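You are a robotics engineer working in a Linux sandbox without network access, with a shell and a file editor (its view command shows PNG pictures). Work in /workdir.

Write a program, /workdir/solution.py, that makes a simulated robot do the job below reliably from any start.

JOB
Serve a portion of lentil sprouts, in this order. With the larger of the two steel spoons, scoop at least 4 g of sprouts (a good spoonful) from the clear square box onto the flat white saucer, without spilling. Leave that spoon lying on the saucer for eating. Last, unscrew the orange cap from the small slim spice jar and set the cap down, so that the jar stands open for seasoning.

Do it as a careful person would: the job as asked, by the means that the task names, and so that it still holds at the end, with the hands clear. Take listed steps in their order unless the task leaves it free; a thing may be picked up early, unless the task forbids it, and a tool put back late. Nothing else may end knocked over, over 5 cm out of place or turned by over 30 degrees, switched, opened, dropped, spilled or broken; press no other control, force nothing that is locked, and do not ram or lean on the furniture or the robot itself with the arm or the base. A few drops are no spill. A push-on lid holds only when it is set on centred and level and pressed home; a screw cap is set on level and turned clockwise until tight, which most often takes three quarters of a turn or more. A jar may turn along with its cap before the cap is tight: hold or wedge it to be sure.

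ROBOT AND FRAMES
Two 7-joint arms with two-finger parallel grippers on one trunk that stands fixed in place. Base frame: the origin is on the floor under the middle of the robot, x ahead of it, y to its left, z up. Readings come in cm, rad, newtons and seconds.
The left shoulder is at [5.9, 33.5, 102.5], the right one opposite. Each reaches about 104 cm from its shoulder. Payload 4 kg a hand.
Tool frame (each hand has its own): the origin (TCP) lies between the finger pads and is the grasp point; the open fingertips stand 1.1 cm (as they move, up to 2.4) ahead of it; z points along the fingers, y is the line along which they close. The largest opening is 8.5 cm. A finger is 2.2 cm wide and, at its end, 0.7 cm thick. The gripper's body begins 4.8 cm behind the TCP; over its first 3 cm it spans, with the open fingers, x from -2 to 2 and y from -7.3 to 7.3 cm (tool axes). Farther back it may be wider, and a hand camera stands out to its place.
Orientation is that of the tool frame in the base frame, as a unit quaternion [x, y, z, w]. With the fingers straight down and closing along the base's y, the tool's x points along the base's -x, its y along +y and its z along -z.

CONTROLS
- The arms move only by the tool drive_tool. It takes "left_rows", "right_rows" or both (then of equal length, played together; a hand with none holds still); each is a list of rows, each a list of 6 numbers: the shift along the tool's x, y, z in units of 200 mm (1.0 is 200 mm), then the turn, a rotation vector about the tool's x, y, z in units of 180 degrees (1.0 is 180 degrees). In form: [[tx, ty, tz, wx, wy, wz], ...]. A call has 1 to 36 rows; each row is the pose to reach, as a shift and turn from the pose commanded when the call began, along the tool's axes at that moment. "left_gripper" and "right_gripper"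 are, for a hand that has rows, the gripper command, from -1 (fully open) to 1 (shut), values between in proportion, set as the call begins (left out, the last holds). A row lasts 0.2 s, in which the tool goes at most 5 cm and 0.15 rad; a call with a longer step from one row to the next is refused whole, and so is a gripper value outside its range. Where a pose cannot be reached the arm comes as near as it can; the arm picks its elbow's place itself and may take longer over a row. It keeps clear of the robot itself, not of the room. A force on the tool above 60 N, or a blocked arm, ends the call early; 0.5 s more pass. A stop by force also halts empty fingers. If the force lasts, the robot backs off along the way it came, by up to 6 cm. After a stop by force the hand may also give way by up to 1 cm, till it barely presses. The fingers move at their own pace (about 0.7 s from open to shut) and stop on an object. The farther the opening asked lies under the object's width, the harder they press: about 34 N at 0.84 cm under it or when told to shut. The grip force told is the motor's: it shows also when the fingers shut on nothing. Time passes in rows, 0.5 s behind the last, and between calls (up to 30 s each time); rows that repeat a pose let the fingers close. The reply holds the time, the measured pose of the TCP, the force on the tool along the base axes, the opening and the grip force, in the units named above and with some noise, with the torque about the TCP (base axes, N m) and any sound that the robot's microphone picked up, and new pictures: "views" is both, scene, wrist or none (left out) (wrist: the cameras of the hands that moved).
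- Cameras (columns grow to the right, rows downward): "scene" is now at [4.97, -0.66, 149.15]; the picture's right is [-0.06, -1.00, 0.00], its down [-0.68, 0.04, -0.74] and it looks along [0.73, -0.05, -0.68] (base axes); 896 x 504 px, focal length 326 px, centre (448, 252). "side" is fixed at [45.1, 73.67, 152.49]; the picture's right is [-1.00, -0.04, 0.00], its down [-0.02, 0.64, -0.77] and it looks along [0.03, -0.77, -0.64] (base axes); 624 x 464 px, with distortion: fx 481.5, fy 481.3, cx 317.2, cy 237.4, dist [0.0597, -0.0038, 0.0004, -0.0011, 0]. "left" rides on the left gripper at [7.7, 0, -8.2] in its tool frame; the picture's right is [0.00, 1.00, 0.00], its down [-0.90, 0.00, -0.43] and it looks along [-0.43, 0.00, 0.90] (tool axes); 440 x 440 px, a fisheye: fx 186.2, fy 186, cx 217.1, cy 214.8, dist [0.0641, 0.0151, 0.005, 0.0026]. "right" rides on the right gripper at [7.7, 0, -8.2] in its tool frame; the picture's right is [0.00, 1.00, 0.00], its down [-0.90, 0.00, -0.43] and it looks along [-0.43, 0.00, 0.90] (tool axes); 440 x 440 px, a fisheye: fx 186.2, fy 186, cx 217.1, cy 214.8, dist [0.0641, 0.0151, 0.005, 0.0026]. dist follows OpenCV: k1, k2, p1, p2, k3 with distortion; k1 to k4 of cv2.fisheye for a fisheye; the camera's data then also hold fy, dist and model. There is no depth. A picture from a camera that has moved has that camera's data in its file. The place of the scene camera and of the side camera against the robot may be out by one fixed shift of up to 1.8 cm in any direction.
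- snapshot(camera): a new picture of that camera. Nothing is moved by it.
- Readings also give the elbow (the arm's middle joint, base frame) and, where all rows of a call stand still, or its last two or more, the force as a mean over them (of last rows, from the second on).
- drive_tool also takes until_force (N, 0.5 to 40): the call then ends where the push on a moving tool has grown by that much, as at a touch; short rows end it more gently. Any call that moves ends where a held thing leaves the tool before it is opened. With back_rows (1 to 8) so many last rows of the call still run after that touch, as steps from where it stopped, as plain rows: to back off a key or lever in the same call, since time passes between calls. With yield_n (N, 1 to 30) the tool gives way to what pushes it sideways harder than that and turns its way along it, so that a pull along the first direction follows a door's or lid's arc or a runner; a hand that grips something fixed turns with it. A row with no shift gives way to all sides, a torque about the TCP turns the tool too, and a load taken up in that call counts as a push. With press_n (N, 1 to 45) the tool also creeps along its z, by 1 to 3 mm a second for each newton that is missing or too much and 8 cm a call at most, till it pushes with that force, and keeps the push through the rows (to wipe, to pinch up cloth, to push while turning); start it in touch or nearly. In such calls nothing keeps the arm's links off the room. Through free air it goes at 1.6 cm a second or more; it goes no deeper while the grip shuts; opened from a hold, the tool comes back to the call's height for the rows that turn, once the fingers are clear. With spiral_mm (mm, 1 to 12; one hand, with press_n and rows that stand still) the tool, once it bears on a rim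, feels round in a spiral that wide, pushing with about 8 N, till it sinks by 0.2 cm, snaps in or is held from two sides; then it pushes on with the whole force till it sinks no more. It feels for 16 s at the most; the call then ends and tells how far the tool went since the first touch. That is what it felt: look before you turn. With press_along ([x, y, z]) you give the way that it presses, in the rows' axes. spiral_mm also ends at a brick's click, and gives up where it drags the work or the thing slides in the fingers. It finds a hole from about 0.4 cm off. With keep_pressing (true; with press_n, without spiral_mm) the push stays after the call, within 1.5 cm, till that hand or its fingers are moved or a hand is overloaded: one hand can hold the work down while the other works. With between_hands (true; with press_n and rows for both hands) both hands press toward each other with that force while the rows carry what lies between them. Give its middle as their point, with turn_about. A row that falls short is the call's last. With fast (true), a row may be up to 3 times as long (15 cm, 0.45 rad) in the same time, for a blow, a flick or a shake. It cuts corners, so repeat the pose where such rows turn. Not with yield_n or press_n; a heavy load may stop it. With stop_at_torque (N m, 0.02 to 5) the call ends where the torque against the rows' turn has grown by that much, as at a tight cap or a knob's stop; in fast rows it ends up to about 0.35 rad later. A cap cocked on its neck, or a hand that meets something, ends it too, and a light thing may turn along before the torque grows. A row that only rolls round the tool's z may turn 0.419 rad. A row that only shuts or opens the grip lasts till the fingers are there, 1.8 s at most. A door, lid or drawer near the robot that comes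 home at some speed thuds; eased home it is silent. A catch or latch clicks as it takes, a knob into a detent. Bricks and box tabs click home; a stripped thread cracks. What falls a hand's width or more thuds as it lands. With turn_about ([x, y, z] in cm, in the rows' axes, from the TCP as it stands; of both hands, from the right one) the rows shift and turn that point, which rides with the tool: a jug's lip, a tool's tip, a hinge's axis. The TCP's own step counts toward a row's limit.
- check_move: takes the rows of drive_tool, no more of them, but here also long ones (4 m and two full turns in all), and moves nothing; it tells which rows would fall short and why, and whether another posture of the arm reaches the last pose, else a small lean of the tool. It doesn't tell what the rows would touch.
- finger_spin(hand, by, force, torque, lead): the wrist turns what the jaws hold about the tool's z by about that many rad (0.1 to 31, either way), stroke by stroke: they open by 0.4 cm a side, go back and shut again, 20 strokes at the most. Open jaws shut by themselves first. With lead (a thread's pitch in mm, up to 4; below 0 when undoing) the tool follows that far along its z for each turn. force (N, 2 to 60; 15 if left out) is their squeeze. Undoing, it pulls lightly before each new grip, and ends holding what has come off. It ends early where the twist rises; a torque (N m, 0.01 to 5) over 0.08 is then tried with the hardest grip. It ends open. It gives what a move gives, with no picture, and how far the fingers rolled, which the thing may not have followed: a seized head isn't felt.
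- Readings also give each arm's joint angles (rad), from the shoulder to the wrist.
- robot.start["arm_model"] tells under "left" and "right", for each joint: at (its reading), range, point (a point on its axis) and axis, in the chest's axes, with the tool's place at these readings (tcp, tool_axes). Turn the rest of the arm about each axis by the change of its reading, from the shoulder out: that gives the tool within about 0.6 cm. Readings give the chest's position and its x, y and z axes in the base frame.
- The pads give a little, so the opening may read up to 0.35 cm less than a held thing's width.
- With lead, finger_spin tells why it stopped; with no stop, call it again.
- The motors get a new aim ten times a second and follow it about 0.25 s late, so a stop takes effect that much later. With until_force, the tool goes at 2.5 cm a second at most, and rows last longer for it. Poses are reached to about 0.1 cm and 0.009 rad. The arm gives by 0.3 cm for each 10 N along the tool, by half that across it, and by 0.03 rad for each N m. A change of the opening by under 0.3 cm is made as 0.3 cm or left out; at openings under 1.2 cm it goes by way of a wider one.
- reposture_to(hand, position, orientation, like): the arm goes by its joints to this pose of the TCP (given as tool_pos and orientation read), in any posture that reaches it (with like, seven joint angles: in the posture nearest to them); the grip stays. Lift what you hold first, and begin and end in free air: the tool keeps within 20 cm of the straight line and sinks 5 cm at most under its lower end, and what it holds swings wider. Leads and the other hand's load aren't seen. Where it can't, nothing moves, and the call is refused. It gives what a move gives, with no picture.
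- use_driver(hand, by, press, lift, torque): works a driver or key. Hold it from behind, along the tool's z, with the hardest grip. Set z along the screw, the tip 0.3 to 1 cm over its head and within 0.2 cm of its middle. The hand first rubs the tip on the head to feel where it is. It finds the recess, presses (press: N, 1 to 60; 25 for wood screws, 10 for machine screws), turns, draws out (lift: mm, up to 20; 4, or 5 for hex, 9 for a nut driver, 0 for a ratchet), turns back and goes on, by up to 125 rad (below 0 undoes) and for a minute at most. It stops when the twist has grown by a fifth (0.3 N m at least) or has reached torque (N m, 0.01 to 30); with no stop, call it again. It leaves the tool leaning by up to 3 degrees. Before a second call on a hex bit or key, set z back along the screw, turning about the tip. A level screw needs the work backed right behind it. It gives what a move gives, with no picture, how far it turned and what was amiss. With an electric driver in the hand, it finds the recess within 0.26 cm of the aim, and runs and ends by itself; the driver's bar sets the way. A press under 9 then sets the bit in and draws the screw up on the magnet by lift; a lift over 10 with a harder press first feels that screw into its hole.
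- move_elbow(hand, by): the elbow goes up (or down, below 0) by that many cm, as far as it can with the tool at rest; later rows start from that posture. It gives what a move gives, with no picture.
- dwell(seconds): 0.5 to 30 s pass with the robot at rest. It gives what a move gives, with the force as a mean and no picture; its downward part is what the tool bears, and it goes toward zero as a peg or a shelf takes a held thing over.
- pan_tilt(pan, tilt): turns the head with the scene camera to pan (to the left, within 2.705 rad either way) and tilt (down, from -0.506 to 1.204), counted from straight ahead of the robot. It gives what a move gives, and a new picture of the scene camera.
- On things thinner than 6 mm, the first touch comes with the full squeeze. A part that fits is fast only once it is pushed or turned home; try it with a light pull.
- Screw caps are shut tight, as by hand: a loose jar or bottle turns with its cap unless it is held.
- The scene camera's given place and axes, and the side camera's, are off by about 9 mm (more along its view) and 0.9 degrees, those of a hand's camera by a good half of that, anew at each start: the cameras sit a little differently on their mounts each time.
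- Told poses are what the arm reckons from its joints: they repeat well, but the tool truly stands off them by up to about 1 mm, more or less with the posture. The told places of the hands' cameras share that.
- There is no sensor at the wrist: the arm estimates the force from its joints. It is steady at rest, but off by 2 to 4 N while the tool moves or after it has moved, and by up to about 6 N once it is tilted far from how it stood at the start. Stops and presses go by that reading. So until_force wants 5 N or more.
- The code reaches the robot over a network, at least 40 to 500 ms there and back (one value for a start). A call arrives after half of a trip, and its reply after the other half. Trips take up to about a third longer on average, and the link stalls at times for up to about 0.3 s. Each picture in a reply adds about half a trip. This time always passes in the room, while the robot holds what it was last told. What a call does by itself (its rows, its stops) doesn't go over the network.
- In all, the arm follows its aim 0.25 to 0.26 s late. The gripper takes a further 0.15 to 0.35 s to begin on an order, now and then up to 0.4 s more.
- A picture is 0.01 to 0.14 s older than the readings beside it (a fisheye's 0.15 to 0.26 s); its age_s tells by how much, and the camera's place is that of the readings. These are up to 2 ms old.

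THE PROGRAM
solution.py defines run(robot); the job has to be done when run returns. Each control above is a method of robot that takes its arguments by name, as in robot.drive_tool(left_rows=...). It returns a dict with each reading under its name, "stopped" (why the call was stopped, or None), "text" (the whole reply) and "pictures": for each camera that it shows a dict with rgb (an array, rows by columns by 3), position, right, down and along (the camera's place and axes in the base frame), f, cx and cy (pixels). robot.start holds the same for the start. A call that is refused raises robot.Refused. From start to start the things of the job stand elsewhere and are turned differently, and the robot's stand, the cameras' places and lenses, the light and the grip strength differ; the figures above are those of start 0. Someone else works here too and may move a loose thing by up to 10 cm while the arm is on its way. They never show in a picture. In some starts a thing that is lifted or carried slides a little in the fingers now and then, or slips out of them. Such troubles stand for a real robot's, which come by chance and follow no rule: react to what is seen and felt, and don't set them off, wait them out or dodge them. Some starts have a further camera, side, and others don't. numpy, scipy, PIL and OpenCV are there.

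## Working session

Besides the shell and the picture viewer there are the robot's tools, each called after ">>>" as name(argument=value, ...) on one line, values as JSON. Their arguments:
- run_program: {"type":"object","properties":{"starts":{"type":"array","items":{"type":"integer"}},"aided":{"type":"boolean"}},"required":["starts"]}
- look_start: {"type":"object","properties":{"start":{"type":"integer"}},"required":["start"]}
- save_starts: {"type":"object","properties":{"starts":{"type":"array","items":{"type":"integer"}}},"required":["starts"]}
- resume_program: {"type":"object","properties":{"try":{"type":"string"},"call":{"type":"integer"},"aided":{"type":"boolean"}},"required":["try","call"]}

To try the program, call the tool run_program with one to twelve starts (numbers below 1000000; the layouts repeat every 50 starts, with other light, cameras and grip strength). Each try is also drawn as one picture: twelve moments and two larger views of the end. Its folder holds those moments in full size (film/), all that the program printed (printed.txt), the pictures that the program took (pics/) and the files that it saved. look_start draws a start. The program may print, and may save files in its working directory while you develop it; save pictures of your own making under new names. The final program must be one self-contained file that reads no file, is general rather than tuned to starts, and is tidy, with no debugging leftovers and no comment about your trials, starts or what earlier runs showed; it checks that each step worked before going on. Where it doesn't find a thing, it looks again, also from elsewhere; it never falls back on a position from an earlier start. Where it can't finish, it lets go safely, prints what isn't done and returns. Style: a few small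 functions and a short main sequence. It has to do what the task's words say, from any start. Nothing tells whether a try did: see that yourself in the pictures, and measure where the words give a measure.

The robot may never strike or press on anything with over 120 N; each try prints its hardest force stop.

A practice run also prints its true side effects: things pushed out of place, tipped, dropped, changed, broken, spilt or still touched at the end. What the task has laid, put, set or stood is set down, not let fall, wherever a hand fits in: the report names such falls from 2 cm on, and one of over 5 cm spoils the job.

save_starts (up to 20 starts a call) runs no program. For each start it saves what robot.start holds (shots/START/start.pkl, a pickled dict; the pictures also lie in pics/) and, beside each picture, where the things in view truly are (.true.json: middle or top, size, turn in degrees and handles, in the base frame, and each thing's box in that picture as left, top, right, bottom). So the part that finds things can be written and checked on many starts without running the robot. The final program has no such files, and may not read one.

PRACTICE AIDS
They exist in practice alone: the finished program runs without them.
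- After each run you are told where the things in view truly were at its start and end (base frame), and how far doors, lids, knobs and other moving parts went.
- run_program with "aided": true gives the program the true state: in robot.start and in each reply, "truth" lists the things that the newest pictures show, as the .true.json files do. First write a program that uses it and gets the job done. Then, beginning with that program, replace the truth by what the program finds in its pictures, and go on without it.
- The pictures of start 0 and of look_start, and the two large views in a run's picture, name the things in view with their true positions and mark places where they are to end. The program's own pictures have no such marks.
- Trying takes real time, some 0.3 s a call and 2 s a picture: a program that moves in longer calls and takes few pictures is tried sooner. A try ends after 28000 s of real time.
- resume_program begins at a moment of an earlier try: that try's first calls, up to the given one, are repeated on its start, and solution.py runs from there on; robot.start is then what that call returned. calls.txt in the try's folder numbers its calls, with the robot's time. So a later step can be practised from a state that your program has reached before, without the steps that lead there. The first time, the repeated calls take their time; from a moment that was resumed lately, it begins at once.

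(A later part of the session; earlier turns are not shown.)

View /tmp/a.png

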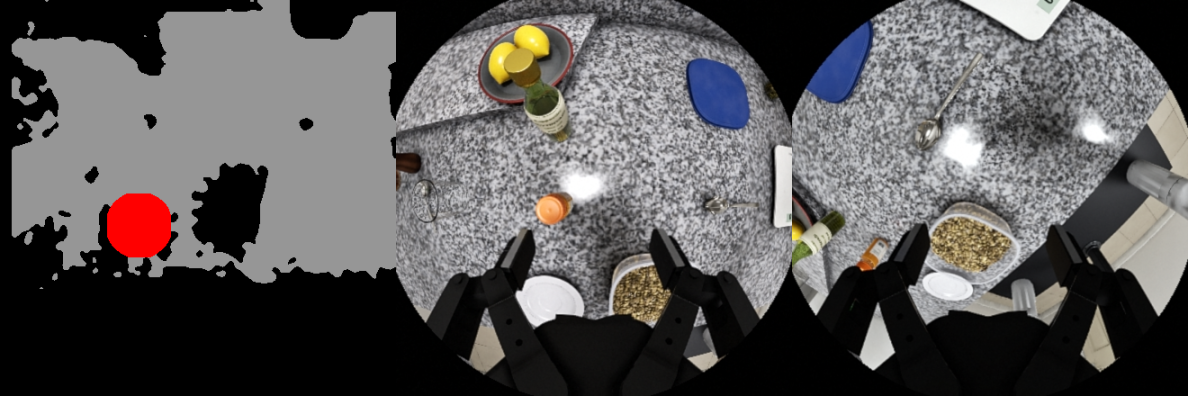

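```bash
cd /workdir && wc -l src/*.py && cat src/a_head.py src/b_view.py src/c_find.py
```

```text
   76 src/a_head.py
   98 src/b_view.py
  150 src/c_find.py
  186 src/d_arm.py
  117 src/e_room.py
  190 src/f_spoon.py
  155 src/g_jar.py
   25 src/h_main.py
  997 total
"""Serve lentil sprouts on the saucer, leave the spoon there and open the spice jar.

Lengths are in cm, angles in rad, places in the robot's base frame.
"""
import itertools
from collections import namedtuple

import cv2
import numpy as np
from scipy.ndimage import distance_transform_edt, map_coordinates
from scipy.optimize import least_squares
from scipy.spatial import KDTree
from scipy.spatial.transform import Rotation

TOP = 90.0                                   # height of the counter
WORK_MIDDLE, WORK_REACH = (60, 0), (32, 58)  # the part of it that is searched
CELL = 0.2                                   # and the size of a cell in its maps
UP = np.array([0.0, 0.0, 1.0])
deg = np.radians


class Trouble(Exception):
    """A step has not worked."""


class Pose(namedtuple('Pose', 'place axes')):
    """A frame: its origin, and its axes as columns."""

    def moved(self, by):
        return Pose(self.place + by, self.axes)

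    def __matmul__(self, inner):
        return Pose(self.place + self.axes @ inner.place, self.axes @ inner.axes)

    def inverse(self):
        return Pose(-self.axes.T @ self.place, self.axes.T)

    def carry(self, points):
        return self.place + points @ self.axes.T

    @property
    def heading(self):
        return np.arctan2(self.axes[1, 0], self.axes[0, 0])


def unit(heading):
    return np.array([np.cos(heading), np.sin(heading), 0.0])


def at(place, height):
    """The point that lies `height` over the counter at `place`."""
    return np.array([place[0], place[1], TOP + height])


def apart(a, b):
    return np.hypot(a[0] - b[0], a[1] - b[1])


def wrap(angle):
    return (angle + np.pi) % (2 * np.pi) - np.pi


def turned(heading, pitch=0.0, roll=0.0):
    """Axes of a thing that points along heading, nose down by pitch, right side down by roll."""
    return Rotation.from_euler('ZYX', [heading, pitch, roll]).as_matrix()


def hand(heading, lean=0.0):
    """Tool axes with the camera on the side of heading and the fingers leaning that way from straight down."""
    return turned(heading, -lean, np.pi)


def ring(radius, count=48):
    return radius * np.array([unit(a) for a in np.arange(count) * 2 * np.pi / count])


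# ---------------------------------------------------------------- pictures

class View:
    """A picture with its camera.

    `mount` is a correction (shift, turn) in the camera's own axes, `stone` the counter's colour in that camera.
    """

    def __init__(self, picture, mount=np.zeros(6), stone=None):
        self.picture = picture
        self.place, self.axes = camera_pose(picture, mount)
        self.rgb = np.asarray(picture['rgb'], np.float32)
        smooth = cv2.GaussianBlur(self.rgb, (0, 0), 3)
        self.clear = np.ones(self.rgb.shape[:2], np.float32)
        if stone is None:
            stone = np.nanmedian(self.sample(smooth, grid((64, 0), (22, 45), 1.0, 0.0)), axis=(0, 1))
        self.stone = stone
        lit = ((smooth / stone).max(2) > 0.3).astype(np.uint8)
        self.clear = cv2.erode(lit, np.ones((5, 5))).astype(np.float32)      # not the black fingers or the lens's rim
        colour = cv2.GaussianBlur(self.rgb, (0, 0), 0.8) / stone
        red, green, blue = np.log(colour + 0.08).transpose(2, 0, 1)
        self.light = colour.mean(2)                  # 1 is the counter's brightness
        self.pale = colour.min(2)
        self.warm = (red + green) / 2 - blue         # 0 is the counter's tint
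        self.red = red - green

    def project(self, points):
        lens = self.picture
        x, y, z = np.moveaxis((points - self.place) @ self.axes.T, -1, 0)
        if lens.get('model') == 'fisheye':
            across = np.hypot(x, y) + 1e-9
            angle = np.arctan2(across, z)
            scale = angle * np.polyval([*lens['dist'][::-1], 1], angle ** 2) / across
        else:
            scale = 1 / np.maximum(z, 1e-3)
        return lens['f'] * x * scale + lens['cx'], lens.get('fy', lens['f']) * y * scale + lens['cy']

    def sample(self, image, points):
        """The image's values at points in the room; nan where the camera can't see them."""
        if image.ndim == 3:
            return np.stack([self.sample(image[..., k], points) for k in range(3)], -1)
        u, v = self.project(points)
        seen = map_coordinates(self.clear, [v, u], order=0) > 0
        return np.where(seen, map_coordinates(image, [v, u], order=1), np.nan)


def camera_pose(picture, mount):
    axes = np.array([picture['right'], picture['down'], picture['along']], float)
    return picture['position'] + mount[:3] @ axes, Rotation.from_rotvec(mount[3:]).as_matrix() @ axes


def grid(middle, reach, step, height):
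    """A level grid of points, indexed by x and then y."""
    x, y = (middle[k] + step * np.arange(-int(reach[k] / step), int(reach[k] / step) + 1) for k in (0, 1))
    return np.stack(np.broadcast_arrays(x[:, None], y[None, :], TOP + height), -1)


def stone_matches(one, other, middle, step=0.125, half=14, search=20):
    """Pairs of places where two views put the same patch of the counter's pattern."""
    points = grid(middle, (24, 24), step, 0.0)
    a, b = (view.sample(view.light, points).astype(np.float32) for view in (one, other))
    wide = half + search
    for i, j in itertools.product(range(wide, len(a) - wide, 2 * half), repeat=2):
        patch = a[i - half:i + half + 1, j - half:j + half + 1]
        area = b[i - wide:i + wide + 1, j - wide:j + wide + 1]
        if np.isnan(patch).any() or np.isnan(area).mean() > 0.2 or patch.std() < 0.06:
            continue
        fit = cv2.matchTemplate(np.nan_to_num(area, nan=1.0), patch, cv2.TM_CCOEFF_NORMED)
        m, n = np.unravel_index(fit.argmax(), fit.shape)
        if fit[m, n] > 0.6 and 0 < min(m, n) and max(m, n) < 2 * search:
            peak = [0.5 * (lo - hi) / (lo - 2 * mid + hi) for lo, mid, hi in (fit[m - 1:m + 2, n], fit[m, n - 1:n + 2])]
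            yield points[i, j], points[i, j] + step * np.array([m - search + peak[0], n - search + peak[1], 0])


def calibrate(pictures, middle):
    """How a hand camera truly sits: the mount with which its pictures of the counter agree."""
    def on_counter(picture, rays, mount):
        place, axes = camera_pose(picture, mount)
        rays = rays @ axes
        return (place + rays * (TOP - place[2]) / rays[:, 2:])[:, :2]

    mount = np.zeros(6)
    for _ in range(2):
        pairs = []
        for one, other in itertools.combinations([View(picture, mount) for picture in pictures], 2):
            found = np.reshape(list(stone_matches(one, other, middle)), (-1, 2, 3))
            pairs.append([(view.picture, (found[:, k] - view.place) @ view.axes.T)
                          for k, view in enumerate((one, other))])

        def misfit(guess):
            gaps = [(on_counter(*a, guess) - on_counter(*b, guess)).ravel() for a, b in pairs]
            return np.concatenate(gaps + [guess * [0.1, 0.1, 0.1, 6, 6, 6]])
        result = least_squares(misfit, mount, loss='soft_l1', f_scale=0.2, x_scale=[1, 1, 1, 0.02, 0.02, 0.02])
        result = least_squares(misfit, result.x, loss='cauchy', f_scale=0.05, x_scale=[1, 1, 1, 0.02, 0.02, 0.02])
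        mount = result.x
    return mount, int((np.abs(result.fun) < 0.1).sum() // 2)


# ---------------------------------------------------------------- finding things

def spoon_outline(eye):
    """Edge points and outward normals of the large spoon; its origin lies under the middle of the bowl."""
    around = ring(1.0, 28)[np.r_[11:-1:-1, 27:16:-1]]
    along = np.linspace(-15.2, -4.0, 12)
    half = np.interp(along, [-16, -11.5, -6.5], [0.6, 0.55, 0.35])
    height = np.interp(along, [-16, -9.2, -4.5], [0.3, 0.9, 1.6])
    left, outward = np.c_[along, half, height], around * [1.95, 2.95, 0]
    points = np.vstack([left, around * [2.95, 1.95, 0] + 1.3 * UP, left[::-1] * [1, -1, 1]])
    outward /= np.linalg.norm(outward, axis=1, keepdims=True)
    return points, np.vstack([[[0, 1, 0]] * 12, outward, [[0, -1, 0]] * 12])


def drum_outline(radius, low, high):
    """The outline of an upright cylinder as an eye sees it."""
    def outline(eye):
        normals = ring(1.0)
        return radius * normals + np.where(normals @ eye > radius, low, high)[:, None] * UP, normals
    return outline


def steel(view):
    return np.clip(view.warm / 0.1, -0.5, 1.2)


def sprouts(view):
    return np.clip((view.warm - 0.08) / 0.2, 0, 1)


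def china(view):
    return np.clip((view.pale - 1) / 0.4, 0, 1)


def orange(view):
    """Strong on the cap's top and on the spice, strongest on the cap's ribbed side."""
    hue = np.minimum(view.red, view.warm - view.red / 2)
    return np.clip((hue - 0.05) / 0.25, 0, 1) + np.clip((hue - 0.5) / 0.6, 0, 0.5)


# How a thing looks: its outline, the tint in which it stands out, the height of its outline, how far
# to each side of the edge the tint is compared at first and at last, its headings, the least rating.
Shape = namedtuple('Shape', 'name outline tint height gap fine_gap headings need')
SPOON = Shape('spoon', spoon_outline, steel, 1.0, 0.55, 0.25, tuple(deg(range(0, 360, 5))), 0.4)
BOX = Shape('sprout box', drum_outline(8.3, 2.0, 3.0), sprouts, 2.5, 1.8, 0.9, (0.0,), 0.4)
SAUCER = Shape('saucer', drum_outline(7.5, 1.8, 1.8), china, 1.8, 1.0, 0.3, (0.0,), 0.4)
JAR = Shape('spice jar', drum_outline(1.95, 8.5, 10.3), orange, 9.4, 0.7, 0.15, (0.0,), 0.35)


def contrast(view, tint, points, normals, gap):
    """By how much the tint is stronger just inside each edge point than just outside it."""
    return view.sample(tint, points - gap * normals) - view.sample(tint, points + gap * normals)


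def rating(contrasts):
    """How well an outline is borne out, judged by its weaker stretches."""
    if np.isnan(contrasts).mean() > 0.45:
        return 0.0
    stretches = [np.nanmean(part) for part in np.array_split(contrasts, 8) if not np.isnan(part).all()]
    return float(np.mean(sorted(stretches)[:5]))


def fit(view, shape, guess, freedom=None):
    """The pose near a guess that suits the picture best, and its rating.

    `freedom` bounds the search: three shifts and three turns in the thing's own axes.
    """
    if freedom is None:
        freedom = [1.2 * shape.gap, 1.2 * shape.gap, 0, 0, 0, 0.1 * (len(shape.headings) > 1)]
    tint, pose = shape.tint(view), guess
    points, normals = shape.outline(guess.inverse().carry(view.place))
    pivot = points.mean(0)
    steps = np.array(list(itertools.product(*[np.linspace(-s, s, 5) if s else [0] for s in freedom])))
    for k in range(6):
        shifts, turns = steps[:, :3] / 2 ** k, Rotation.from_rotvec(steps[:, 3:] / 2 ** k).as_matrix()
        places, axes = pose.carry(shifts + pivot - turns @ pivot), pose.axes @ turns
        turning = axes.transpose(0, 2, 1)
        gap = max(shape.gap / 1.5 ** k, shape.fine_gap)
        best = np.nansum(contrast(view, tint, places[:, None] + points @ turning, normals @ turning, gap), 1).argmax()
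        pose = Pose(places[best], axes[best])
    gap = (shape.gap + shape.fine_gap) / 2
    return pose, rating(contrast(view, tint, pose.carry(points), normals @ pose.axes.T, gap))


def likely_poses(view, shape, middle, reach, count=6):
    """Poses at which every quarter of the shape's outline roughly matches a top view of the picture."""
    step = shape.gap / 2
    points, normals = shape.outline(np.zeros(3))
    size = int(np.linalg.norm(points[:, :2], axis=1).max() / step) + 5
    places = grid(middle, np.add(reach, size * step), step, shape.height)
    top_view = cv2.GaussianBlur(np.nan_to_num(view.sample(shape.tint(view), places)), (0, 0), 0.7)
    matches = []
    for heading in shape.headings:
        quarters = []
        for part in np.array_split(np.arange(len(points)), 4):
            kernel = np.zeros((2 * size + 1, 2 * size + 1), np.float32)
            for sign in (1, -1):
                cells = np.rint((points - sign * shape.gap * normals)[part] @ turned(heading).T / step).astype(int)
                np.add.at(kernel, (cells[:, 0] + size, cells[:, 1] + size), sign / len(part))
            quarters.append(cv2.filter2D(top_view, -1, kernel)[size:-size, size:-size])
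        matches.append(np.sort(quarters, 0)[:3].mean(0))
    best, which, places = np.max(matches, 0), np.argmax(matches, 0), places[size:-size, size:-size]
    for _ in range(count):
        cell = np.unravel_index(best.argmax(), best.shape)
        yield Pose(at(places[cell], 0), turned(shape.headings[which[cell]]))
        best[np.linalg.norm(places - places[cell], axis=2) < 2.0] = -np.inf


def find(views, shape, middle, reach):
    """The pose of a thing on the counter within reach of a place, from the view that shows it best; or None."""
    fits = [fit(view, shape, guess) for view in views for guess in likely_poses(view, shape, middle, reach)]
    pose, rated = max(fits, key=lambda found: found[1])
    return pose if rated >= shape.need else None


def bare_counter(views):
    """A map of where the counter is bare, which is where the views agree on its pattern."""
    points = grid(WORK_MIDDLE, WORK_REACH, CELL, 0.0)
    tops = [view.sample(view.light, points).astype(np.float32) for view in views]
    tops = [top - cv2.GaussianBlur(np.nan_to_num(top, nan=1.0), (0, 0), 4) for top in tops]
    agreeing = seeing = 0
    for a, b in itertools.combinations(tops, 2):
        first, second = (cv2.GaussianBlur(top * top, (0, 0), 3) for top in (a, b))
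        both = np.max([cv2.GaussianBlur(a * np.roll(b, slip, (0, 1)), (0, 0), 3)
                       for slip in itertools.product((-1, 0, 1), repeat=2)], axis=0)
        agreeing += both > 0.6 * np.sqrt(first * second) + 0.0005
        seeing += np.isfinite(both)
    return cv2.medianBlur((agreeing >= np.clip(seeing, 1, 3)).astype(np.uint8), 7) > 0


def patches(views, tint, height, size):
    """A map of the patches, no smaller than a size, in which most views show a tint at a height."""
    points, cells = grid(WORK_MIDDLE, WORK_REACH, CELL, height), int(size / CELL)
    votes = sum(np.nan_to_num(np.sign(view.sample(tint(view), points) - 0.5)) for view in views)
    smooth = cv2.medianBlur((votes > 0).astype(np.uint8), cells // 2 | 1)
    return cv2.morphologyEx(smooth, cv2.MORPH_OPEN, np.ones((cells | 1, cells | 1))) > 0


def around(places, radius):
    """A map of what lies within a radius of some places."""
    points = grid(WORK_MIDDLE, WORK_REACH, CELL, 0.0)
    return np.any([np.linalg.norm((points - place)[..., :2], axis=2) < radius for place in places], axis=0)


def distance_to(marked):
    """A function that tells how far places are from what is marked in a map."""
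    distance, corner = distance_transform_edt(~marked) * CELL, np.subtract(WORK_MIDDLE, WORK_REACH)
    return lambda places: map_coordinates(distance, ((places[:, :2] - corner) / CELL).T, order=0, mode='nearest')
```

```bash
cd /workdir && cat src/d_arm.py src/e_room.py
```

```text
# ---------------------------------------------------------------- arms

def hand_points(opening):
    """Points that fill the hand and wrist, in the tool frame."""
    blocks = [(-1.1, 1.1, opening / 2 + 1.2, -1, 2.3), (-1.8, 1.8, opening / 2 + 3.2, -4, -2.5),
              (-2, 2, 6 + 0.15 * opening, -9, -5.5), (-5.4, 9.8, 3, -14, -8.5),
              (-4, 7.7, 4.6, -19, -13), (-4.2, 4.2, 4.2, -36, -19)]
    return np.array([point for back, front, side, rear, tip in blocks for point in itertools.product(
        *[np.linspace(a, b, int((b - a) / 2.5) + 2) for a, b in ((back, front), (-side, side), (rear, tip))])])


class Arm:
    """One arm. Its aim is kept as place, tilt and heading, so that turns never wind the wrist past its stop."""

    def __init__(self, robot, side):
        self.robot, self.side = robot, side
        self.sign = 1 if side == 'left' else -1
        self.shoulder = np.array([5.9, 33.5 * self.sign, 102.5])
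        self.mount, self.stone = np.zeros(6), None
        self.least_width = 0.0              # below this opening, what the hand holds is gone
        self.rest = None                    # where what it holds can be let go, and how high to carry it there
        measured = self.read(robot.start)
        wrist_roll = robot.start[side + '_joint angles'][6]
        self.aim = self.numbers(measured, self.outward(measured.place) - self.sign * wrist_roll)

    def read(self, reply):
        self.width = reply[self.side + '_grip_width']
        return Pose(np.array(reply[self.side + '_tool_pos'], float),
                    Rotation.from_quat(reply[self.side + '_orientation']).as_matrix())

    def outward(self, place):
        return np.arctan2(place[1] - self.shoulder[1], place[0] - self.shoulder[0])

    @staticmethod
    def numbers(pose, near_heading):
        fingers = pose.axes[:, 2]
        tilt = np.cross(fingers, UP) / np.sinc(np.arccos(np.clip(-fingers[2], -1, 1)) / np.pi)
        heading = Pose(pose.place, Rotation.from_rotvec(-tilt).as_matrix() @ pose.axes).heading
        return np.r_[pose.place, tilt[:2], near_heading + wrap(heading - near_heading)]

    @staticmethod
    def pose_of(numbers):
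        return Pose(numbers[:3], Rotation.from_rotvec([*numbers[3:5], 0]).as_matrix() @ hand(numbers[5]))

    @property
    def pose(self):
        return self.pose_of(self.aim)

    def route(self, poses, step, turn):
        aims = [self.aim]
        for pose in poses:
            change = self.numbers(pose, self.outward(pose.place)) - aims[-1]
            swing = np.linalg.norm(change[3:5]) + abs(change[5])
            count = int(max(np.linalg.norm(change[:3]) / step, swing / turn)) + 1
            aims += list(aims[-1] + np.arange(1, count + 1)[:, None] / count * change)
        return aims[1:]

    def rows(self, aims):
        back, rows = self.pose.inverse(), [np.zeros(6)]
        for aim in aims:
            step = back @ self.pose_of(aim)
            turn = Rotation.from_matrix(step.axes).as_rotvec() / np.pi
            if np.linalg.norm(turn - rows[-1][3:]) > 1:          # past a half turn: go on the same way round
                turn *= 1 - 2 / np.linalg.norm(turn)
            rows.append(np.r_[step.place / 20, turn])
        return {self.side + '_rows': [row.tolist() for row in rows[1:]]}

    def at_ease(self, pose):
        """Whether, with the elbow up, a pose lies within the arm's reach and the wrist's stops."""
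        fingers = pose.axes[:, 2]
        wrist = pose.place - 31 * fingers - self.shoulder
        span = np.linalg.norm(wrist)
        if not 30 < span < 72.3:
            return False
        side = np.cross(UP, wrist) / np.hypot(*wrist[:2])
        along = (42 ** 2 - 31.4 ** 2 + span ** 2) / (2 * span)
        elbow = (along * wrist + np.sqrt(42 ** 2 - along ** 2) * np.cross(wrist, side)) / span
        forearm = (wrist - elbow) / 31.4
        hinge = np.cross(fingers, forearm)
        roll = np.arctan2(hinge @ pose.axes[:, 0], hinge @ pose.axes[:, 1])
        return np.arccos(forearm @ fingers) < 2.0 and abs(roll) < 2.9

    def reaches(self, poses):
        """Whether the robot finds that the arm can pass through the poses from where it is."""
        try:
            return 'fall short' not in self.robot.check_move(**self.rows(self.route(poses, 40, 1.2)))['text']
        except self.robot.Refused:
            return False

    def settle(self, near_heading):
        """Let the hand come to rest, and take where it is as its aim."""
        self.aim = self.numbers(self.read(self.robot.dwell(seconds=0.5)), near_heading)

    def drive(self, aims, **extra):
        """One call through the aims. If the robot breaks it off, the hand goes on from where it has got to."""
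        for _ in range(4):
            try:
                return self.robot.drive_tool(**self.rows(aims), **extra)
            except self.robot.Refused:
                self.settle((self.aim[5] + aims[-1][5]) / 2)
                aims = aims[np.linalg.norm((aims - self.aim) * [1, 1, 1, 15, 15, 15], axis=1).argmin():]
        raise Trouble(f'the robot refuses to move the {self.side} hand')

    def go(self, *poses, step=4.0, turn=0.14, opening=None, touch=None, at_once=36, exact=True):
        """Move through the poses. With `touch` (N) the move may end early at a touch; returns whether it did."""
        aims = self.route(poses, step, turn)
        aims.append(aims[-1])
        extra = {} if touch is None else {'until_force': touch}
        if opening is not None:
            extra[self.side + '_gripper'] = 1 - 2 * opening / 8.5
        for first in range(0, len(aims), at_once):
            part = aims[first:first + at_once]
            reply = self.drive(part, **extra)
            measured, stopped = self.read(reply), reply['stopped']
            short = np.linalg.norm(measured.place - part[-1][:3]) > 1.0 or 'out of reach' in reply['text']
            self.aim = self.numbers(measured, (self.aim[5] + part[-1][5]) / 2) if stopped or short else part[-1]
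            if self.width < self.least_width:
                self.least_width, self.rest = 0.0, None
                raise Trouble(f'the {self.side} hand has lost what it held')
            if stopped and touch is not None:
                return True
            if stopped or (short and exact):
                raise Trouble(f'the {self.side} hand was stopped: {stopped or "out of reach"}')
        return False

    def shift(self, by, **how):
        return self.go(self.pose.moved(by), **how)

    def grip(self, least, most):
        """Shut the fingers, and make sure that something of the right width is between them."""
        self.go(self.pose, self.pose, opening=0.0)
        if not least < self.width < most:
            raise Trouble(f'the {self.side} hand has shut to {self.width} cm')
        self.least_width = self.width - 0.5 if self.width < 2 else self.width - 0.25

    def release(self, gap=1.7):
        self.least_width, self.rest = 0.0, None
        self.go(self.pose, self.pose, opening=min(self.width + gap, 8.5))

    def set_at(self, goal, carry_height):
        """Carry what the hand holds to a goal, and lower it until it stands."""
        if np.allclose(self.numbers(goal, self.aim[5]), self.aim, atol=0.1):
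            return
        self.rise(goal.place[2] - TOP + carry_height)
        self.go(goal.moved(carry_height * UP), step=2.0, turn=0.1)
        if carry_height > 3:
            self.go(goal.moved(3 * UP), step=2.0)
        for _ in range(4):
            self.go(goal.moved(-0.8 * UP), step=0.35, touch=6)
            if self.aim[2] < goal.place[2] + 1.0:
                break

    def put_down(self):
        """Set what the hand holds at its resting place, and let go."""
        self.set_at(*self.rest)
        self.release()
        self.shift(4 * UP, step=1.5, exact=False)

    def rise(self, height):
        if self.aim[2] < TOP + height - 0.1:
            self.shift((TOP + height - self.aim[2]) * UP, step=2.5, exact=False)

    def park(self):
        self.rise(16)
        self.go(Pose(at((30, 50 * self.sign), 24), hand(-0.9 * self.sign)))

    def let_go(self):
        """Put down whatever the hand still holds, and take it out of the way."""
        self.settle(self.aim[5])
        self.least_width = 0.0
        if self.rest is not None and self.width > 0.15:
            self.put_down()
        else:
            self.release()
        self.park()

    def view(self):
        return View(self.robot.snapshot(camera=self.side)['pictures'][self.side], self.mount, self.stone)

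    def confirm(self, what, place):
        """Make sure that the hand's camera shows something orange where a thing has been put."""
        view = self.view()
        if not np.nanmean(view.sample(view.warm, place + ring(0.8, 8))) > 0.3:
            raise Trouble(f'the {what} is not seen where it was put')


# ---------------------------------------------------------------- what stands where

BULK = {BOX: (9.6, 6.7), SAUCER: (7.5, 3.0), JAR: (2.3, 10.4)}      # radius and height


class Kitchen:
    """The robot and what it knows of the things on the counter."""

    def __init__(self, robot):
        self.robot = robot
        self.left, self.right = Arm(robot, 'left'), Arm(robot, 'right')
        self.where = {}
        self.served = 0.0                   # grams on the saucer
        self.jar_home = None                # where the jar stood when it was first taken
        self.cap_is_off = False

    def survey(self):
        """Calibrate the hand cameras, map the bare counter and find things."""
        self.left.park()
        self.right.park()
        scene = self.scene()
        views = self.sweep(self.left)
        self.left.park()
        views += self.sweep(self.right)
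        for shape in (BOX, SAUCER, JAR, SPOON):
            rough = find([scene], shape, WORK_MIDDLE, WORK_REACH)
            near = rough and find(views, shape, rough.place, (9, 9))
            self.where[shape] = near or find(views, shape, WORK_MIDDLE, WORK_REACH) or rough or self.search(shape)
        white = patches(views, china, 1.5, 5.0)
        self.bare = bare_counter(views) & ~white
        self.to_scale = distance_to(white & ~around([self.where[SAUCER].place], 10))

    def scene(self):
        return View(self.robot.snapshot(camera='scene')['pictures']['scene'])

    def sweep(self, arm):
        """Views of the arm's half of the counter from several sides; they calibrate its camera."""
        pictures = []
        for x, y, heading, lean in ((50, 42, -1.4, 0.3), (39, 24, 0.0, 0.4), (52, 10, 1.0, 0.0), (63, 18, 0.0, 0.4)):
            arm.go(Pose(at((x, y * arm.sign), 21), hand(heading * arm.sign, lean)), opening=8.5)
            self.robot.dwell(seconds=0.5)
            pictures.append(arm.view().picture)
        mount, matches = calibrate(pictures, (56, 25 * arm.sign))
        if matches > 25:
            arm.mount = mount
        arm.stone = np.mean([View(picture).stone for picture in pictures], axis=0)
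        return [View(picture, arm.mount, arm.stone) for picture in pictures]

    def other_views(self):
        """Views from ever other places."""
        yield [self.scene()]
        idle = [arm for arm in (self.right, self.left) if arm.rest is None]
        for arm in idle:
            arm.park()
        for pan in (0.0, -0.45, 0.45):
            yield [View(self.robot.pan_tilt(pan=pan, tilt=0.8)['pictures']['scene'])]
        self.robot.pan_tilt(pan=0.0, tilt=0.8)
        for arm in idle if len(idle) == 2 else ():
            views = self.sweep(arm)
            arm.park()
            yield views

    def search(self, shape):
        for views in self.other_views():
            pose = find(views, shape, WORK_MIDDLE, WORK_REACH)
            if pose:
                return pose
        raise Trouble(f'the {shape.name} is not to be seen')

    def look(self, arm, shape):
        """Find a thing again with a hand's camera; returns how far off it is from where it was expected."""
        before, view = self.where[shape], arm.view()
        pose, rated = fit(view, shape, before)
        if rated < shape.need + 0.2:
            pose = find([view], shape, before.place, (14, 14))
        if pose is None:
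            return np.inf
        self.where[shape] = pose
        ends = np.array([[0, 0, 0], [-15 * (shape is SPOON), 0, 0]])
        return np.linalg.norm(pose.carry(ends) - before.carry(ends), axis=1).max()

    def room(self, points, but=None):
        """The least distance from points to the things that stand on the counter."""
        least = np.maximum(self.to_scale(points) + 0.5, points[:, 2] - TOP - 2).min()
        for shape, (radius, height) in BULK.items():
            if shape is not but:
                x, y, z = (points - self.where[shape].place).T
                least = min(least, np.maximum(np.hypot(x, y) - radius, z - height).min())
        return least

    def free_ground(self, vacated, radius):
        """A function that tells how much bare counter lies around places, once a thing has vacated some."""
        return distance_to(~(self.bare | around(vacated, radius)))

    def approach(self, arm, shape, plan, opening=None, slack=1.5):
        """Close in on a thing, looking at it at every stage, and plan anew when it stands elsewhere.

        plan() gives the stages, as tool poses in the thing's frame, and what else it has chosen,
        which is returned.
        """
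        for _ in range(6):
            stages, chosen = plan()
            for k, stage in enumerate(stages):
                arm.go(self.where[shape] @ stage, step=2.0 if k or arm.rest else 4.0, opening=opening)
                off = self.look(arm, shape)
                if off > (1.5 if k + 1 < len(stages) else slack):
                    break
            else:
                return chosen
            arm.rise(stages[0].place[2])
            if np.isinf(off) and np.isinf(self.look(arm, shape)):
                arm.rise(stages[0].place[2] + 6)
                if np.isinf(self.look(arm, shape)):
                    self.where[shape] = self.search(shape)
        raise Trouble(f'the hand does not get to the {shape.name}')
```

```bash
cd /workdir && cat src/f_spoon.py src/g_jar.py src/h_main.py
```

```text
# ---------------------------------------------------------------- the spoon

SPOON_LINE = np.outer(np.linspace(-16, 3, 20), [1, 0, 0]) + UP
SPOON_OPENING = 2.8
PORTION = 4.8                   # grams, with a margin over the 4 that are asked for
GRAMS_PER_CM2 = 0.5             # of sprouts that lie thinly spread; a heap weighs more


def spoon_grasp(back, lean, roll=0.0, heading=0.0):
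    """A tool pose in the spoon's frame, with the fingertips astride the handle and just off the counter."""
    axes = turned(0, 0, roll) @ hand(heading, lean)
    corner = 1.1 * abs(axes[2, 0]) + (SPOON_OPENING / 2 + 0.7) * abs(axes[2, 1])
    return Pose(np.array([-back, 0, 0.85]) - axes[:, 2] * (2.3 - (corner - 0.77) / axes[2, 2]), axes)


WORKING_GRASPS = [spoon_grasp(back, lean) for lean in (0.5, 0.6, 0.42) for back in (9.0, 10.0)]
MOVING_GRASPS = [spoon_grasp(back, lean, side * roll, other_side * heading)
                 for roll, heading in ((0, 0), (0.2, 0), (0.3, 0), (0.2, 0.15), (0.4, 0), (0.3, 0.3))
                 for lean in (0.25, 0.0, 0.5, -0.25, 0.7) for back in (8.5, 10.5, 7.0, 12.0)
                 for side in (1, -1)[:1 + bool(roll)] for other_side in (1, -1)[:1 + bool(heading)]]


def grasp_stages(grasp):
    return [grasp.moved(height * UP) for height in (9, 2.5, 0)]


def can_grasp(kitchen, spoon, grasp):
    tool = spoon @ grasp
    points = tool.carry(hand_points(SPOON_OPENING))
    return (kitchen.right.at_ease(tool) and kitchen.right.at_ease(tool.moved(9 * UP))
            and points[:, 2].min() > TOP - 0.3 and kitchen.room(points) > 0)


def handier_places(kitchen):
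    """Free places at which the spoon could be taken up for work, the nearest and most open first."""
    arm, spoon = kitchen.right, kitchen.where[SPOON]
    ground, found = kitchen.free_ground(spoon.carry(SPOON_LINE), 3), []
    for bowl in grid((58, -24), (12, 20), 4.0, 0.0).reshape(-1, 3):
        for swing in deg([0, 25, -25, 50, -50, 70, -70]):
            place = Pose(bowl, turned(arm.outward(bowl) + swing))
            line = place.carry(SPOON_LINE)
            space = min(ground(line).min(), kitchen.room(line) - 5)
            if space > 0.5 and can_grasp(kitchen, place, WORKING_GRASPS[0]):
                way = apart(line[10], spoon.carry(SPOON_LINE)[10])
                found.append((0.15 * way + abs(swing) - min(space, 4), len(found), place))
    return [place for _, _, place in sorted(found)]


def plan_spoon_grasp(kitchen):
    """A grasp to work with; failing that, another grasp and a place to move the spoon to first."""
    arm, spoon = kitchen.right, kitchen.where[SPOON]
    for grasp in WORKING_GRASPS:
        if can_grasp(kitchen, spoon, grasp) and arm.reaches([spoon @ stage for stage in grasp_stages(grasp)]):
            return grasp_stages(grasp), None
    places = handier_places(kitchen)
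    for grasp in (grasp for grasp in MOVING_GRASPS if can_grasp(kitchen, spoon, grasp)):
        over = grasp_stages(grasp)[0]
        for place in itertools.islice((place for place in places if can_grasp(kitchen, place, grasp)), 2):
            if arm.reaches([spoon @ over, spoon @ grasp, spoon @ over, place @ over, place @ grasp]):
                return grasp_stages(grasp), place
    raise Trouble('the hand finds no way to take the spoon')


def carry_height(kitchen, grasp, goal):
    """How high the spoon has to be carried on its way to a goal."""
    arm = kitchen.right
    points = np.vstack([hand_points(1.0), grasp.inverse().carry(SPOON_LINE)])
    tools = [arm.pose_of(aim).moved(3 * UP) for aim in arm.route([goal], 2.0, 0.15)]
    return 3 if all(kitchen.room(tool.carry(points)) > 2.5 for tool in tools) else 9


def take_spoon(kitchen):
    """Pick the spoon up for work; returns the tool's pose in the spoon's frame."""
    arm = kitchen.right
    for _ in range(3):
        place = kitchen.approach(arm, SPOON, lambda: plan_spoon_grasp(kitchen), SPOON_OPENING)
        grasp = kitchen.where[SPOON].inverse() @ arm.pose
        arm.grip(0.65, 1.5)
        if place is None:
            arm.rest = arm.pose, 12
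            arm.shift(9 * UP, step=2.0)
            return spoon_in_hand(arm, grasp)
        arm.rest = place @ grasp, carry_height(kitchen, grasp, place @ grasp)
        arm.put_down()
        arm.rise(11)
        kitchen.where[SPOON] = place
    raise Trouble('the spoon cannot be brought to lie handily')


def spoon_in_hand(arm, expected):
    """The tool's pose in the frame of the spoon that it holds, as far as the hand's camera shows it."""
    spoon, rated = fit(arm.view(), SPOON, arm.pose @ expected.inverse(), [0.8, 0.4, 0, 0, 0, 0.05])
    return spoon.inverse() @ arm.pose if rated > SPOON.need else expected


def bowl_path(grasp, heading, steps):
    """Tool poses that put the bowl at (ahead, left, height) from a middle, with a pitch and roll in degrees."""
    return [Pose(turned(heading) @ step[:3], turned(heading, *deg(step[3:]))) @ grasp for step in np.array(steps, float)]


def plan_bowl_path(kitchen, shape, grasp, options):
    """The first of some (swing, steps) that the arm can go through at a thing, as tool poses in its frame."""
    arm, thing = kitchen.right, kitchen.where[shape]
    points = hand_points(arm.width)
    for strict in (True, False):
        for swing, steps in options:
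            path = bowl_path(grasp, arm.outward(thing.place) + deg(swing), steps)
            tools = [thing @ pose for pose in path]
            clear = all(kitchen.room(tool.carry(np.vstack([points, grasp.inverse().carry(SPOON_LINE)])), shape) > 0.7
                        for tool in tools)
            if clear and strict == all(map(arm.at_ease, tools)) and arm.reaches(tools):
                return path
    raise Trouble(f'the spoon cannot be worked at the {shape.name}')


def scoop(kitchen, grasp):
    """Slide the bowl into the sprouts, bring it up full, and rock it so that loose ones fall back."""
    def steps(pitch):
        return [(0, 0, 10, 10, 0), (-3.5, 0, 8.5, pitch, 0), (-3.5, 0, 4.8, pitch, 0), (0, 0, 2.3, min(pitch, 38), 0),
                (3, 0, 2, 26, 0), (3, 0, 4, 14, 0), (2, 0, 7.5, 0, 0),
                (2, 0, 7.5, 3, 12), (2, 0, 7.5, 3, -12), (2, 0, 10.3, -10, 0)]

    def plan():
        path = plan_bowl_path(kitchen, BOX, grasp, [(swing, steps(pitch)) for pitch in (42, 36, 30)
                                                    for swing in (0, -20, 20, -40, 40, -60)])
        return path[:3], path[3:]
    stroke = kitchen.approach(kitchen.right, BOX, plan)
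    kitchen.right.go(*[kitchen.where[BOX] @ pose for pose in stroke], step=0.6, turn=0.05, at_once=6)


POUR = [(0, 0, 10.3, -10, 0), (0, 0, 4.8, -4, 0), (0, 0.7, 3.6, 0, 0), (-0.7, 0.9, 3.3, 22, 42), (-1, 1.1, 3.5, 30, 55),
        (-1, 1.5, 3.9, 35, 70), (-1, 2, 5, 35, 70), (1.5, 4.5, 6, 5, 0)]
LAY = [(2.7, 2, 6, 8, 0), (2.7, 2, 4, 8, 0), (2.7, 2, 0.9, 8, 0)]
SAUCER_SWINGS = (-30, -20, -40, -10, -50, 0, -65, 15)


def pour(kitchen, grasp):
    """Tip the bowl out just over the saucer; returns the grasp as it is seen now, for the spoon may slide."""
    def plan():
        path = plan_bowl_path(kitchen, SAUCER, grasp, [(swing, POUR) for swing in SAUCER_SWINGS])
        return path[:2], path[2:]
    arm = kitchen.right
    tipping = kitchen.approach(arm, SAUCER, plan)
    seen = spoon_in_hand(arm, grasp)
    tipping = [kitchen.where[SAUCER] @ pose @ grasp.inverse() @ seen for pose in tipping]
    arm.go(*tipping[:2], step=1.0, turn=0.07)
    arm.go(*tipping[2:-1], step=0.5, turn=0.04)
    arm.go(tipping[-1], step=1.5, turn=0.1)
    return seen


def on_saucer(kitchen):
    """The areas (cm2) that sprouts and steel cover on the saucer."""
    view, middle = kitchen.right.view(), kitchen.where[SAUCER].place
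    points = grid(middle, (7, 7), 0.1, 0.9)
    points = points[np.linalg.norm((points - middle)[..., :2], axis=2) < 7]
    warm, pale = view.sample(view.warm, points) > 0.27, view.sample(view.pale, points)
    return warm.sum() * 0.1 ** 2, (~warm & (pale < 0.85)).sum() * 0.1 ** 2


def lay_spoon(kitchen, grasp):
    def plan():
        path = plan_bowl_path(kitchen, SAUCER, grasp, [(swing, LAY) for swing in SAUCER_SWINGS])
        return path[:2], path[2]
    arm = kitchen.right
    down = kitchen.approach(arm, SAUCER, plan)
    arm.go(kitchen.where[SAUCER] @ down, step=0.3, touch=6)
    arm.release(1.4)
    arm.shift(4 * UP, step=1.0, exact=False)
    arm.shift(6 * UP, exact=False)
    if on_saucer(kitchen)[1] < 5:
        raise Trouble('the spoon is not seen on the saucer')


def serve(kitchen):
    """Put a portion on the saucer and lay the spoon beside it."""
    kitchen.survey()
    grasp = take_spoon(kitchen)
    for spoonful in itertools.count():
        if kitchen.served >= PORTION:
            break
        if spoonful == 4:
            raise Trouble('too few sprouts reach the saucer')
        scoop(kitchen, grasp)
        grasp = pour(kitchen, grasp)
        kitchen.served = on_saucer(kitchen)[0] * GRAMS_PER_CM2
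        kitchen.right.rise(14)
    lay_spoon(kitchen, grasp)


# ---------------------------------------------------------------- the jar

JAR_OPENING = 6.0
STROKE = deg(40)                # of the hand on the cap, to each side of the holding hand's heading


def jar_stages(heading):
    """Tool poses in the jar's frame that lead to a hold on its body from the side."""
    return [Pose(height * UP - back * unit(heading), hand(heading, deg(72)))
            for back, height in ((8, 13), (4.5, 7), (0.8, 4.3))]


def plan_jar_grasp(kitchen):
    """The stages that take the jar with the most room to spare."""
    arm, jar, points, found = kitchen.right, kitchen.where[JAR], hand_points(JAR_OPENING), []
    for swing in deg(range(-80, 100, 4)):
        stages = jar_stages(arm.outward(jar.place) + swing)
        tools = [jar @ stage for stage in stages]
        room = kitchen.room(np.vstack([tool.carry(points) for tool in tools[1:]]), JAR)
        if room > -1.5:
            cost = 0.8 * abs(swing - 0.7) - min(room, 2.0) + 1.5 * (not all(map(arm.at_ease, tools)))
            found.append((cost, swing, stages, tools))
    for _, _, stages, tools in sorted(found):
        if arm.reaches(tools):
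            return stages, None
    raise Trouble('the hand finds no way to take the jar')


def take_jar(kitchen):
    """Close the right hand on the jar; returns the tool's pose in the jar's frame."""
    arm = kitchen.right
    arm.rise(16)
    kitchen.approach(arm, JAR, lambda: plan_jar_grasp(kitchen), JAR_OPENING, slack=0.7)
    arm.grip(4.0, 4.7)
    kitchen.jar_home = kitchen.jar_home or kitchen.where[JAR]
    return kitchen.where[JAR].inverse() @ arm.pose


def jar_way(start, goal):
    """The poses that the jar goes through from one place to another."""
    turn = wrap(goal.heading - start.heading)
    return [Pose(start.place + part * (goal.place - start.place), turned(start.heading + part * turn))
            for part in np.linspace(0, 1, 12)]


def jar_carry_height(kitchen, grasp, way, ground):
    """How high the jar has to be carried: just off the counter wherever the way is free."""
    points = grasp.carry(hand_points(4.3))
    if ground(np.array([jar.place for jar in way])).min() > 3:
        for height in (1, 4, 7):
            rooms = [kitchen.room(jar.carry(points) + height * UP, JAR) for jar in way]
            if min(rooms) > min(rooms[0], rooms[-1], 1.0) - 0.3:
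                return height
    return 11


def work_place(kitchen, grasp, ground):
    """A pose for the jar in the open, near its own place, at which both hands can work."""
    holder, turner, jar, points, found = kitchen.right, kitchen.left, kitchen.where[JAR], hand_points(4.3), []
    spots = grid(jar.place, (24, 32), 2.0, 0.0).reshape(-1, 3)
    for spot, space in zip(spots, ground(spots)):
        if space > 5 and turner.at_ease(Pose(spot + 14 * UP, hand(1.2))):
            for turn in deg(range(-40, 61, 10)):
                place = Pose(spot, turned(turn))
                tool = place @ grasp
                if deg(30) < tool.heading < deg(100) and holder.at_ease(tool):
                    room = min(kitchen.room(tool.carry(points), JAR), 2)
                    if room > 0:
                        cost = 0.15 * apart(spot, jar.place) + 0.5 * abs(turn) - 0.5 * min(space, 9) - room
                        found.append((cost, len(found), place))
    found = [(cost + 0.4 * jar_carry_height(kitchen, grasp, jar_way(jar, place), ground), k, place)
             for cost, k, place in sorted(found)[:30]]
    for _, _, place in sorted(found):
        if holder.reaches([place @ grasp]):
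            return place
    raise Trouble('there is no free place to open the jar at')


def cap_place(kitchen, grasp, way_back, ground):
    """The tool's pose for setting the cap down near the jar, clear of the hand that holds it and of its way back."""
    arm, points, found = kitchen.left, hand_points(5.5), []
    holder = np.vstack([grasp.carry(hand_points(JAR_OPENING))] + [ring(2.2, 8) + height * UP for height in (0, 5, 10)])
    holding = KDTree(way_back[0].carry(holder))
    passing = KDTree(np.vstack([jar.carry(holder[holder[:, 2] < 6])[:, :2] for jar in way_back]))
    spots = grid(way_back[0].place, (24, 24), 2.0, 0.0).reshape(-1, 3)
    spaces = np.minimum(ground(spots), passing.query(spots[:, :2])[0])
    for (spot, space), heading in itertools.product(zip(spots, spaces), deg([60, 90, 120])):
        tool = Pose(spot + 2.3 * UP, hand(heading))
        if space > 3.5 and kitchen.room(spot[None], JAR) > 3.5 and arm.at_ease(tool.moved(11 * UP)):
            swept = np.vstack([tool.carry(points) + height * UP for height in (0, 5, 11)])
            if kitchen.room(swept, JAR) > 1.5 and holding.query(swept, distance_upper_bound=3)[0].min() >= 3:
                covered = np.mean(ground(swept[swept[:, 2] < TOP + 10]) < 1)
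                cost = 0.3 * apart(spot, way_back[0].place) + 0.1 * spot[0] + 10 * covered - min(space, 5)
                found.append((cost, len(found), tool))
    for _, _, tool in sorted(found)[:20]:
        if arm.reaches([tool.moved(11 * UP), tool]):
            return tool
    raise Trouble('there is no free spot for the cap')


def jar_in_hand(arm, grasp):
    jar, rated = fit(arm.view(), JAR, arm.pose @ grasp.inverse(), [0.8, 0.8, 0.8, 0, 0, 0])
    if rated < JAR.need:
        raise Trouble('the cap is not seen in front of the hand that holds the jar')
    return jar


def unscrew(holder, turner, grasp):
    """Turn the cap of the jar that one hand holds, stroke by stroke, until it lifts off."""
    first, last = (hand(holder.pose.heading + swing) for swing in (-STROKE, STROKE))
    place = jar_in_hand(holder, grasp).place + 10.8 * UP
    turner.go(Pose(place + [-5, 9, 6], first), Pose(place + 3.2 * UP, first), step=3.0, opening=6.0)
    for stroke in range(12):
        turner.go(Pose(place, first), step=1.5, turn=0.4 if stroke else 0.14)
        turner.grip(3.5, 4.15)
        place = place + 0.07 * UP
        turner.go(Pose(place, last), turn=0.25 if stroke else 0.1)
        if stroke >= 3:
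            if not turner.shift(2.2 * UP, step=0.25, touch=10):
                return
            turner.go(Pose(place, last))
        turner.release(1.5)
    raise Trouble('the cap does not come off')


def cap_is_down(kitchen):
    """Whether the cap is seen to lie on the counter."""
    views = kitchen.sweep(kitchen.left)
    kitchen.left.park()
    return (patches(views, orange, 1.0, 1.2) & kitchen.bare & ~around([kitchen.jar_home.place], 4)).any()


def open_jar(kitchen):
    """Stand the jar where both hands reach it, unscrew the cap, set it down and put the jar back."""
    holder, turner = kitchen.right, kitchen.left
    if kitchen.cap_is_off and cap_is_down(kitchen):
        return
    grasp = take_jar(kitchen)
    ground = kitchen.free_ground([kitchen.jar_home.place, kitchen.where[JAR].place], 6.5)
    place = work_place(kitchen, grasp, ground)
    way_there, way_back = jar_way(kitchen.where[JAR], place), jar_way(place, kitchen.jar_home)
    spot = cap_place(kitchen, grasp, way_back, ground)
    holder.rest = kitchen.jar_home @ grasp, jar_carry_height(kitchen, grasp, way_back, ground)
    holder.set_at(place @ grasp, jar_carry_height(kitchen, grasp, way_there, ground))
    unscrew(holder, turner, grasp)
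    kitchen.cap_is_off, turner.rest = True, (spot, 11)
    turner.put_down()
    turner.confirm('cap', at(spot.place, 1.8))
    turner.park()
    holder.put_down()
    holder.go(kitchen.jar_home @ jar_stages(grasp.heading)[0], step=2.0, exact=False)
    holder.confirm('jar', at(kitchen.jar_home.place, 6.3))
    holder.rise(20)


# ---------------------------------------------------------------- the job

def attempt(kitchen, step):
    """Do a step, and start it afresh with empty hands when it goes wrong; returns whether it got done."""
    for _ in range(8):
        try:
            step(kitchen)
            return True
        except (Trouble, kitchen.robot.Refused) as trouble:
            print('Trouble:', trouble)
        try:
            kitchen.left.let_go()
            kitchen.right.let_go()
        except (Trouble, kitchen.robot.Refused) as trouble:
            print('The hands cannot be cleared:', trouble)
            break
    return False


def run(robot):
    kitchen = Kitchen(robot)
    if not attempt(kitchen, serve):
        print('Not done: the sprouts are not served with the spoon on the saucer, and the jar is shut.')
    elif not attempt(kitchen, open_jar):
        print('Not done: the sprouts are served, but the jar does not stand open with its cap set down.')
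```

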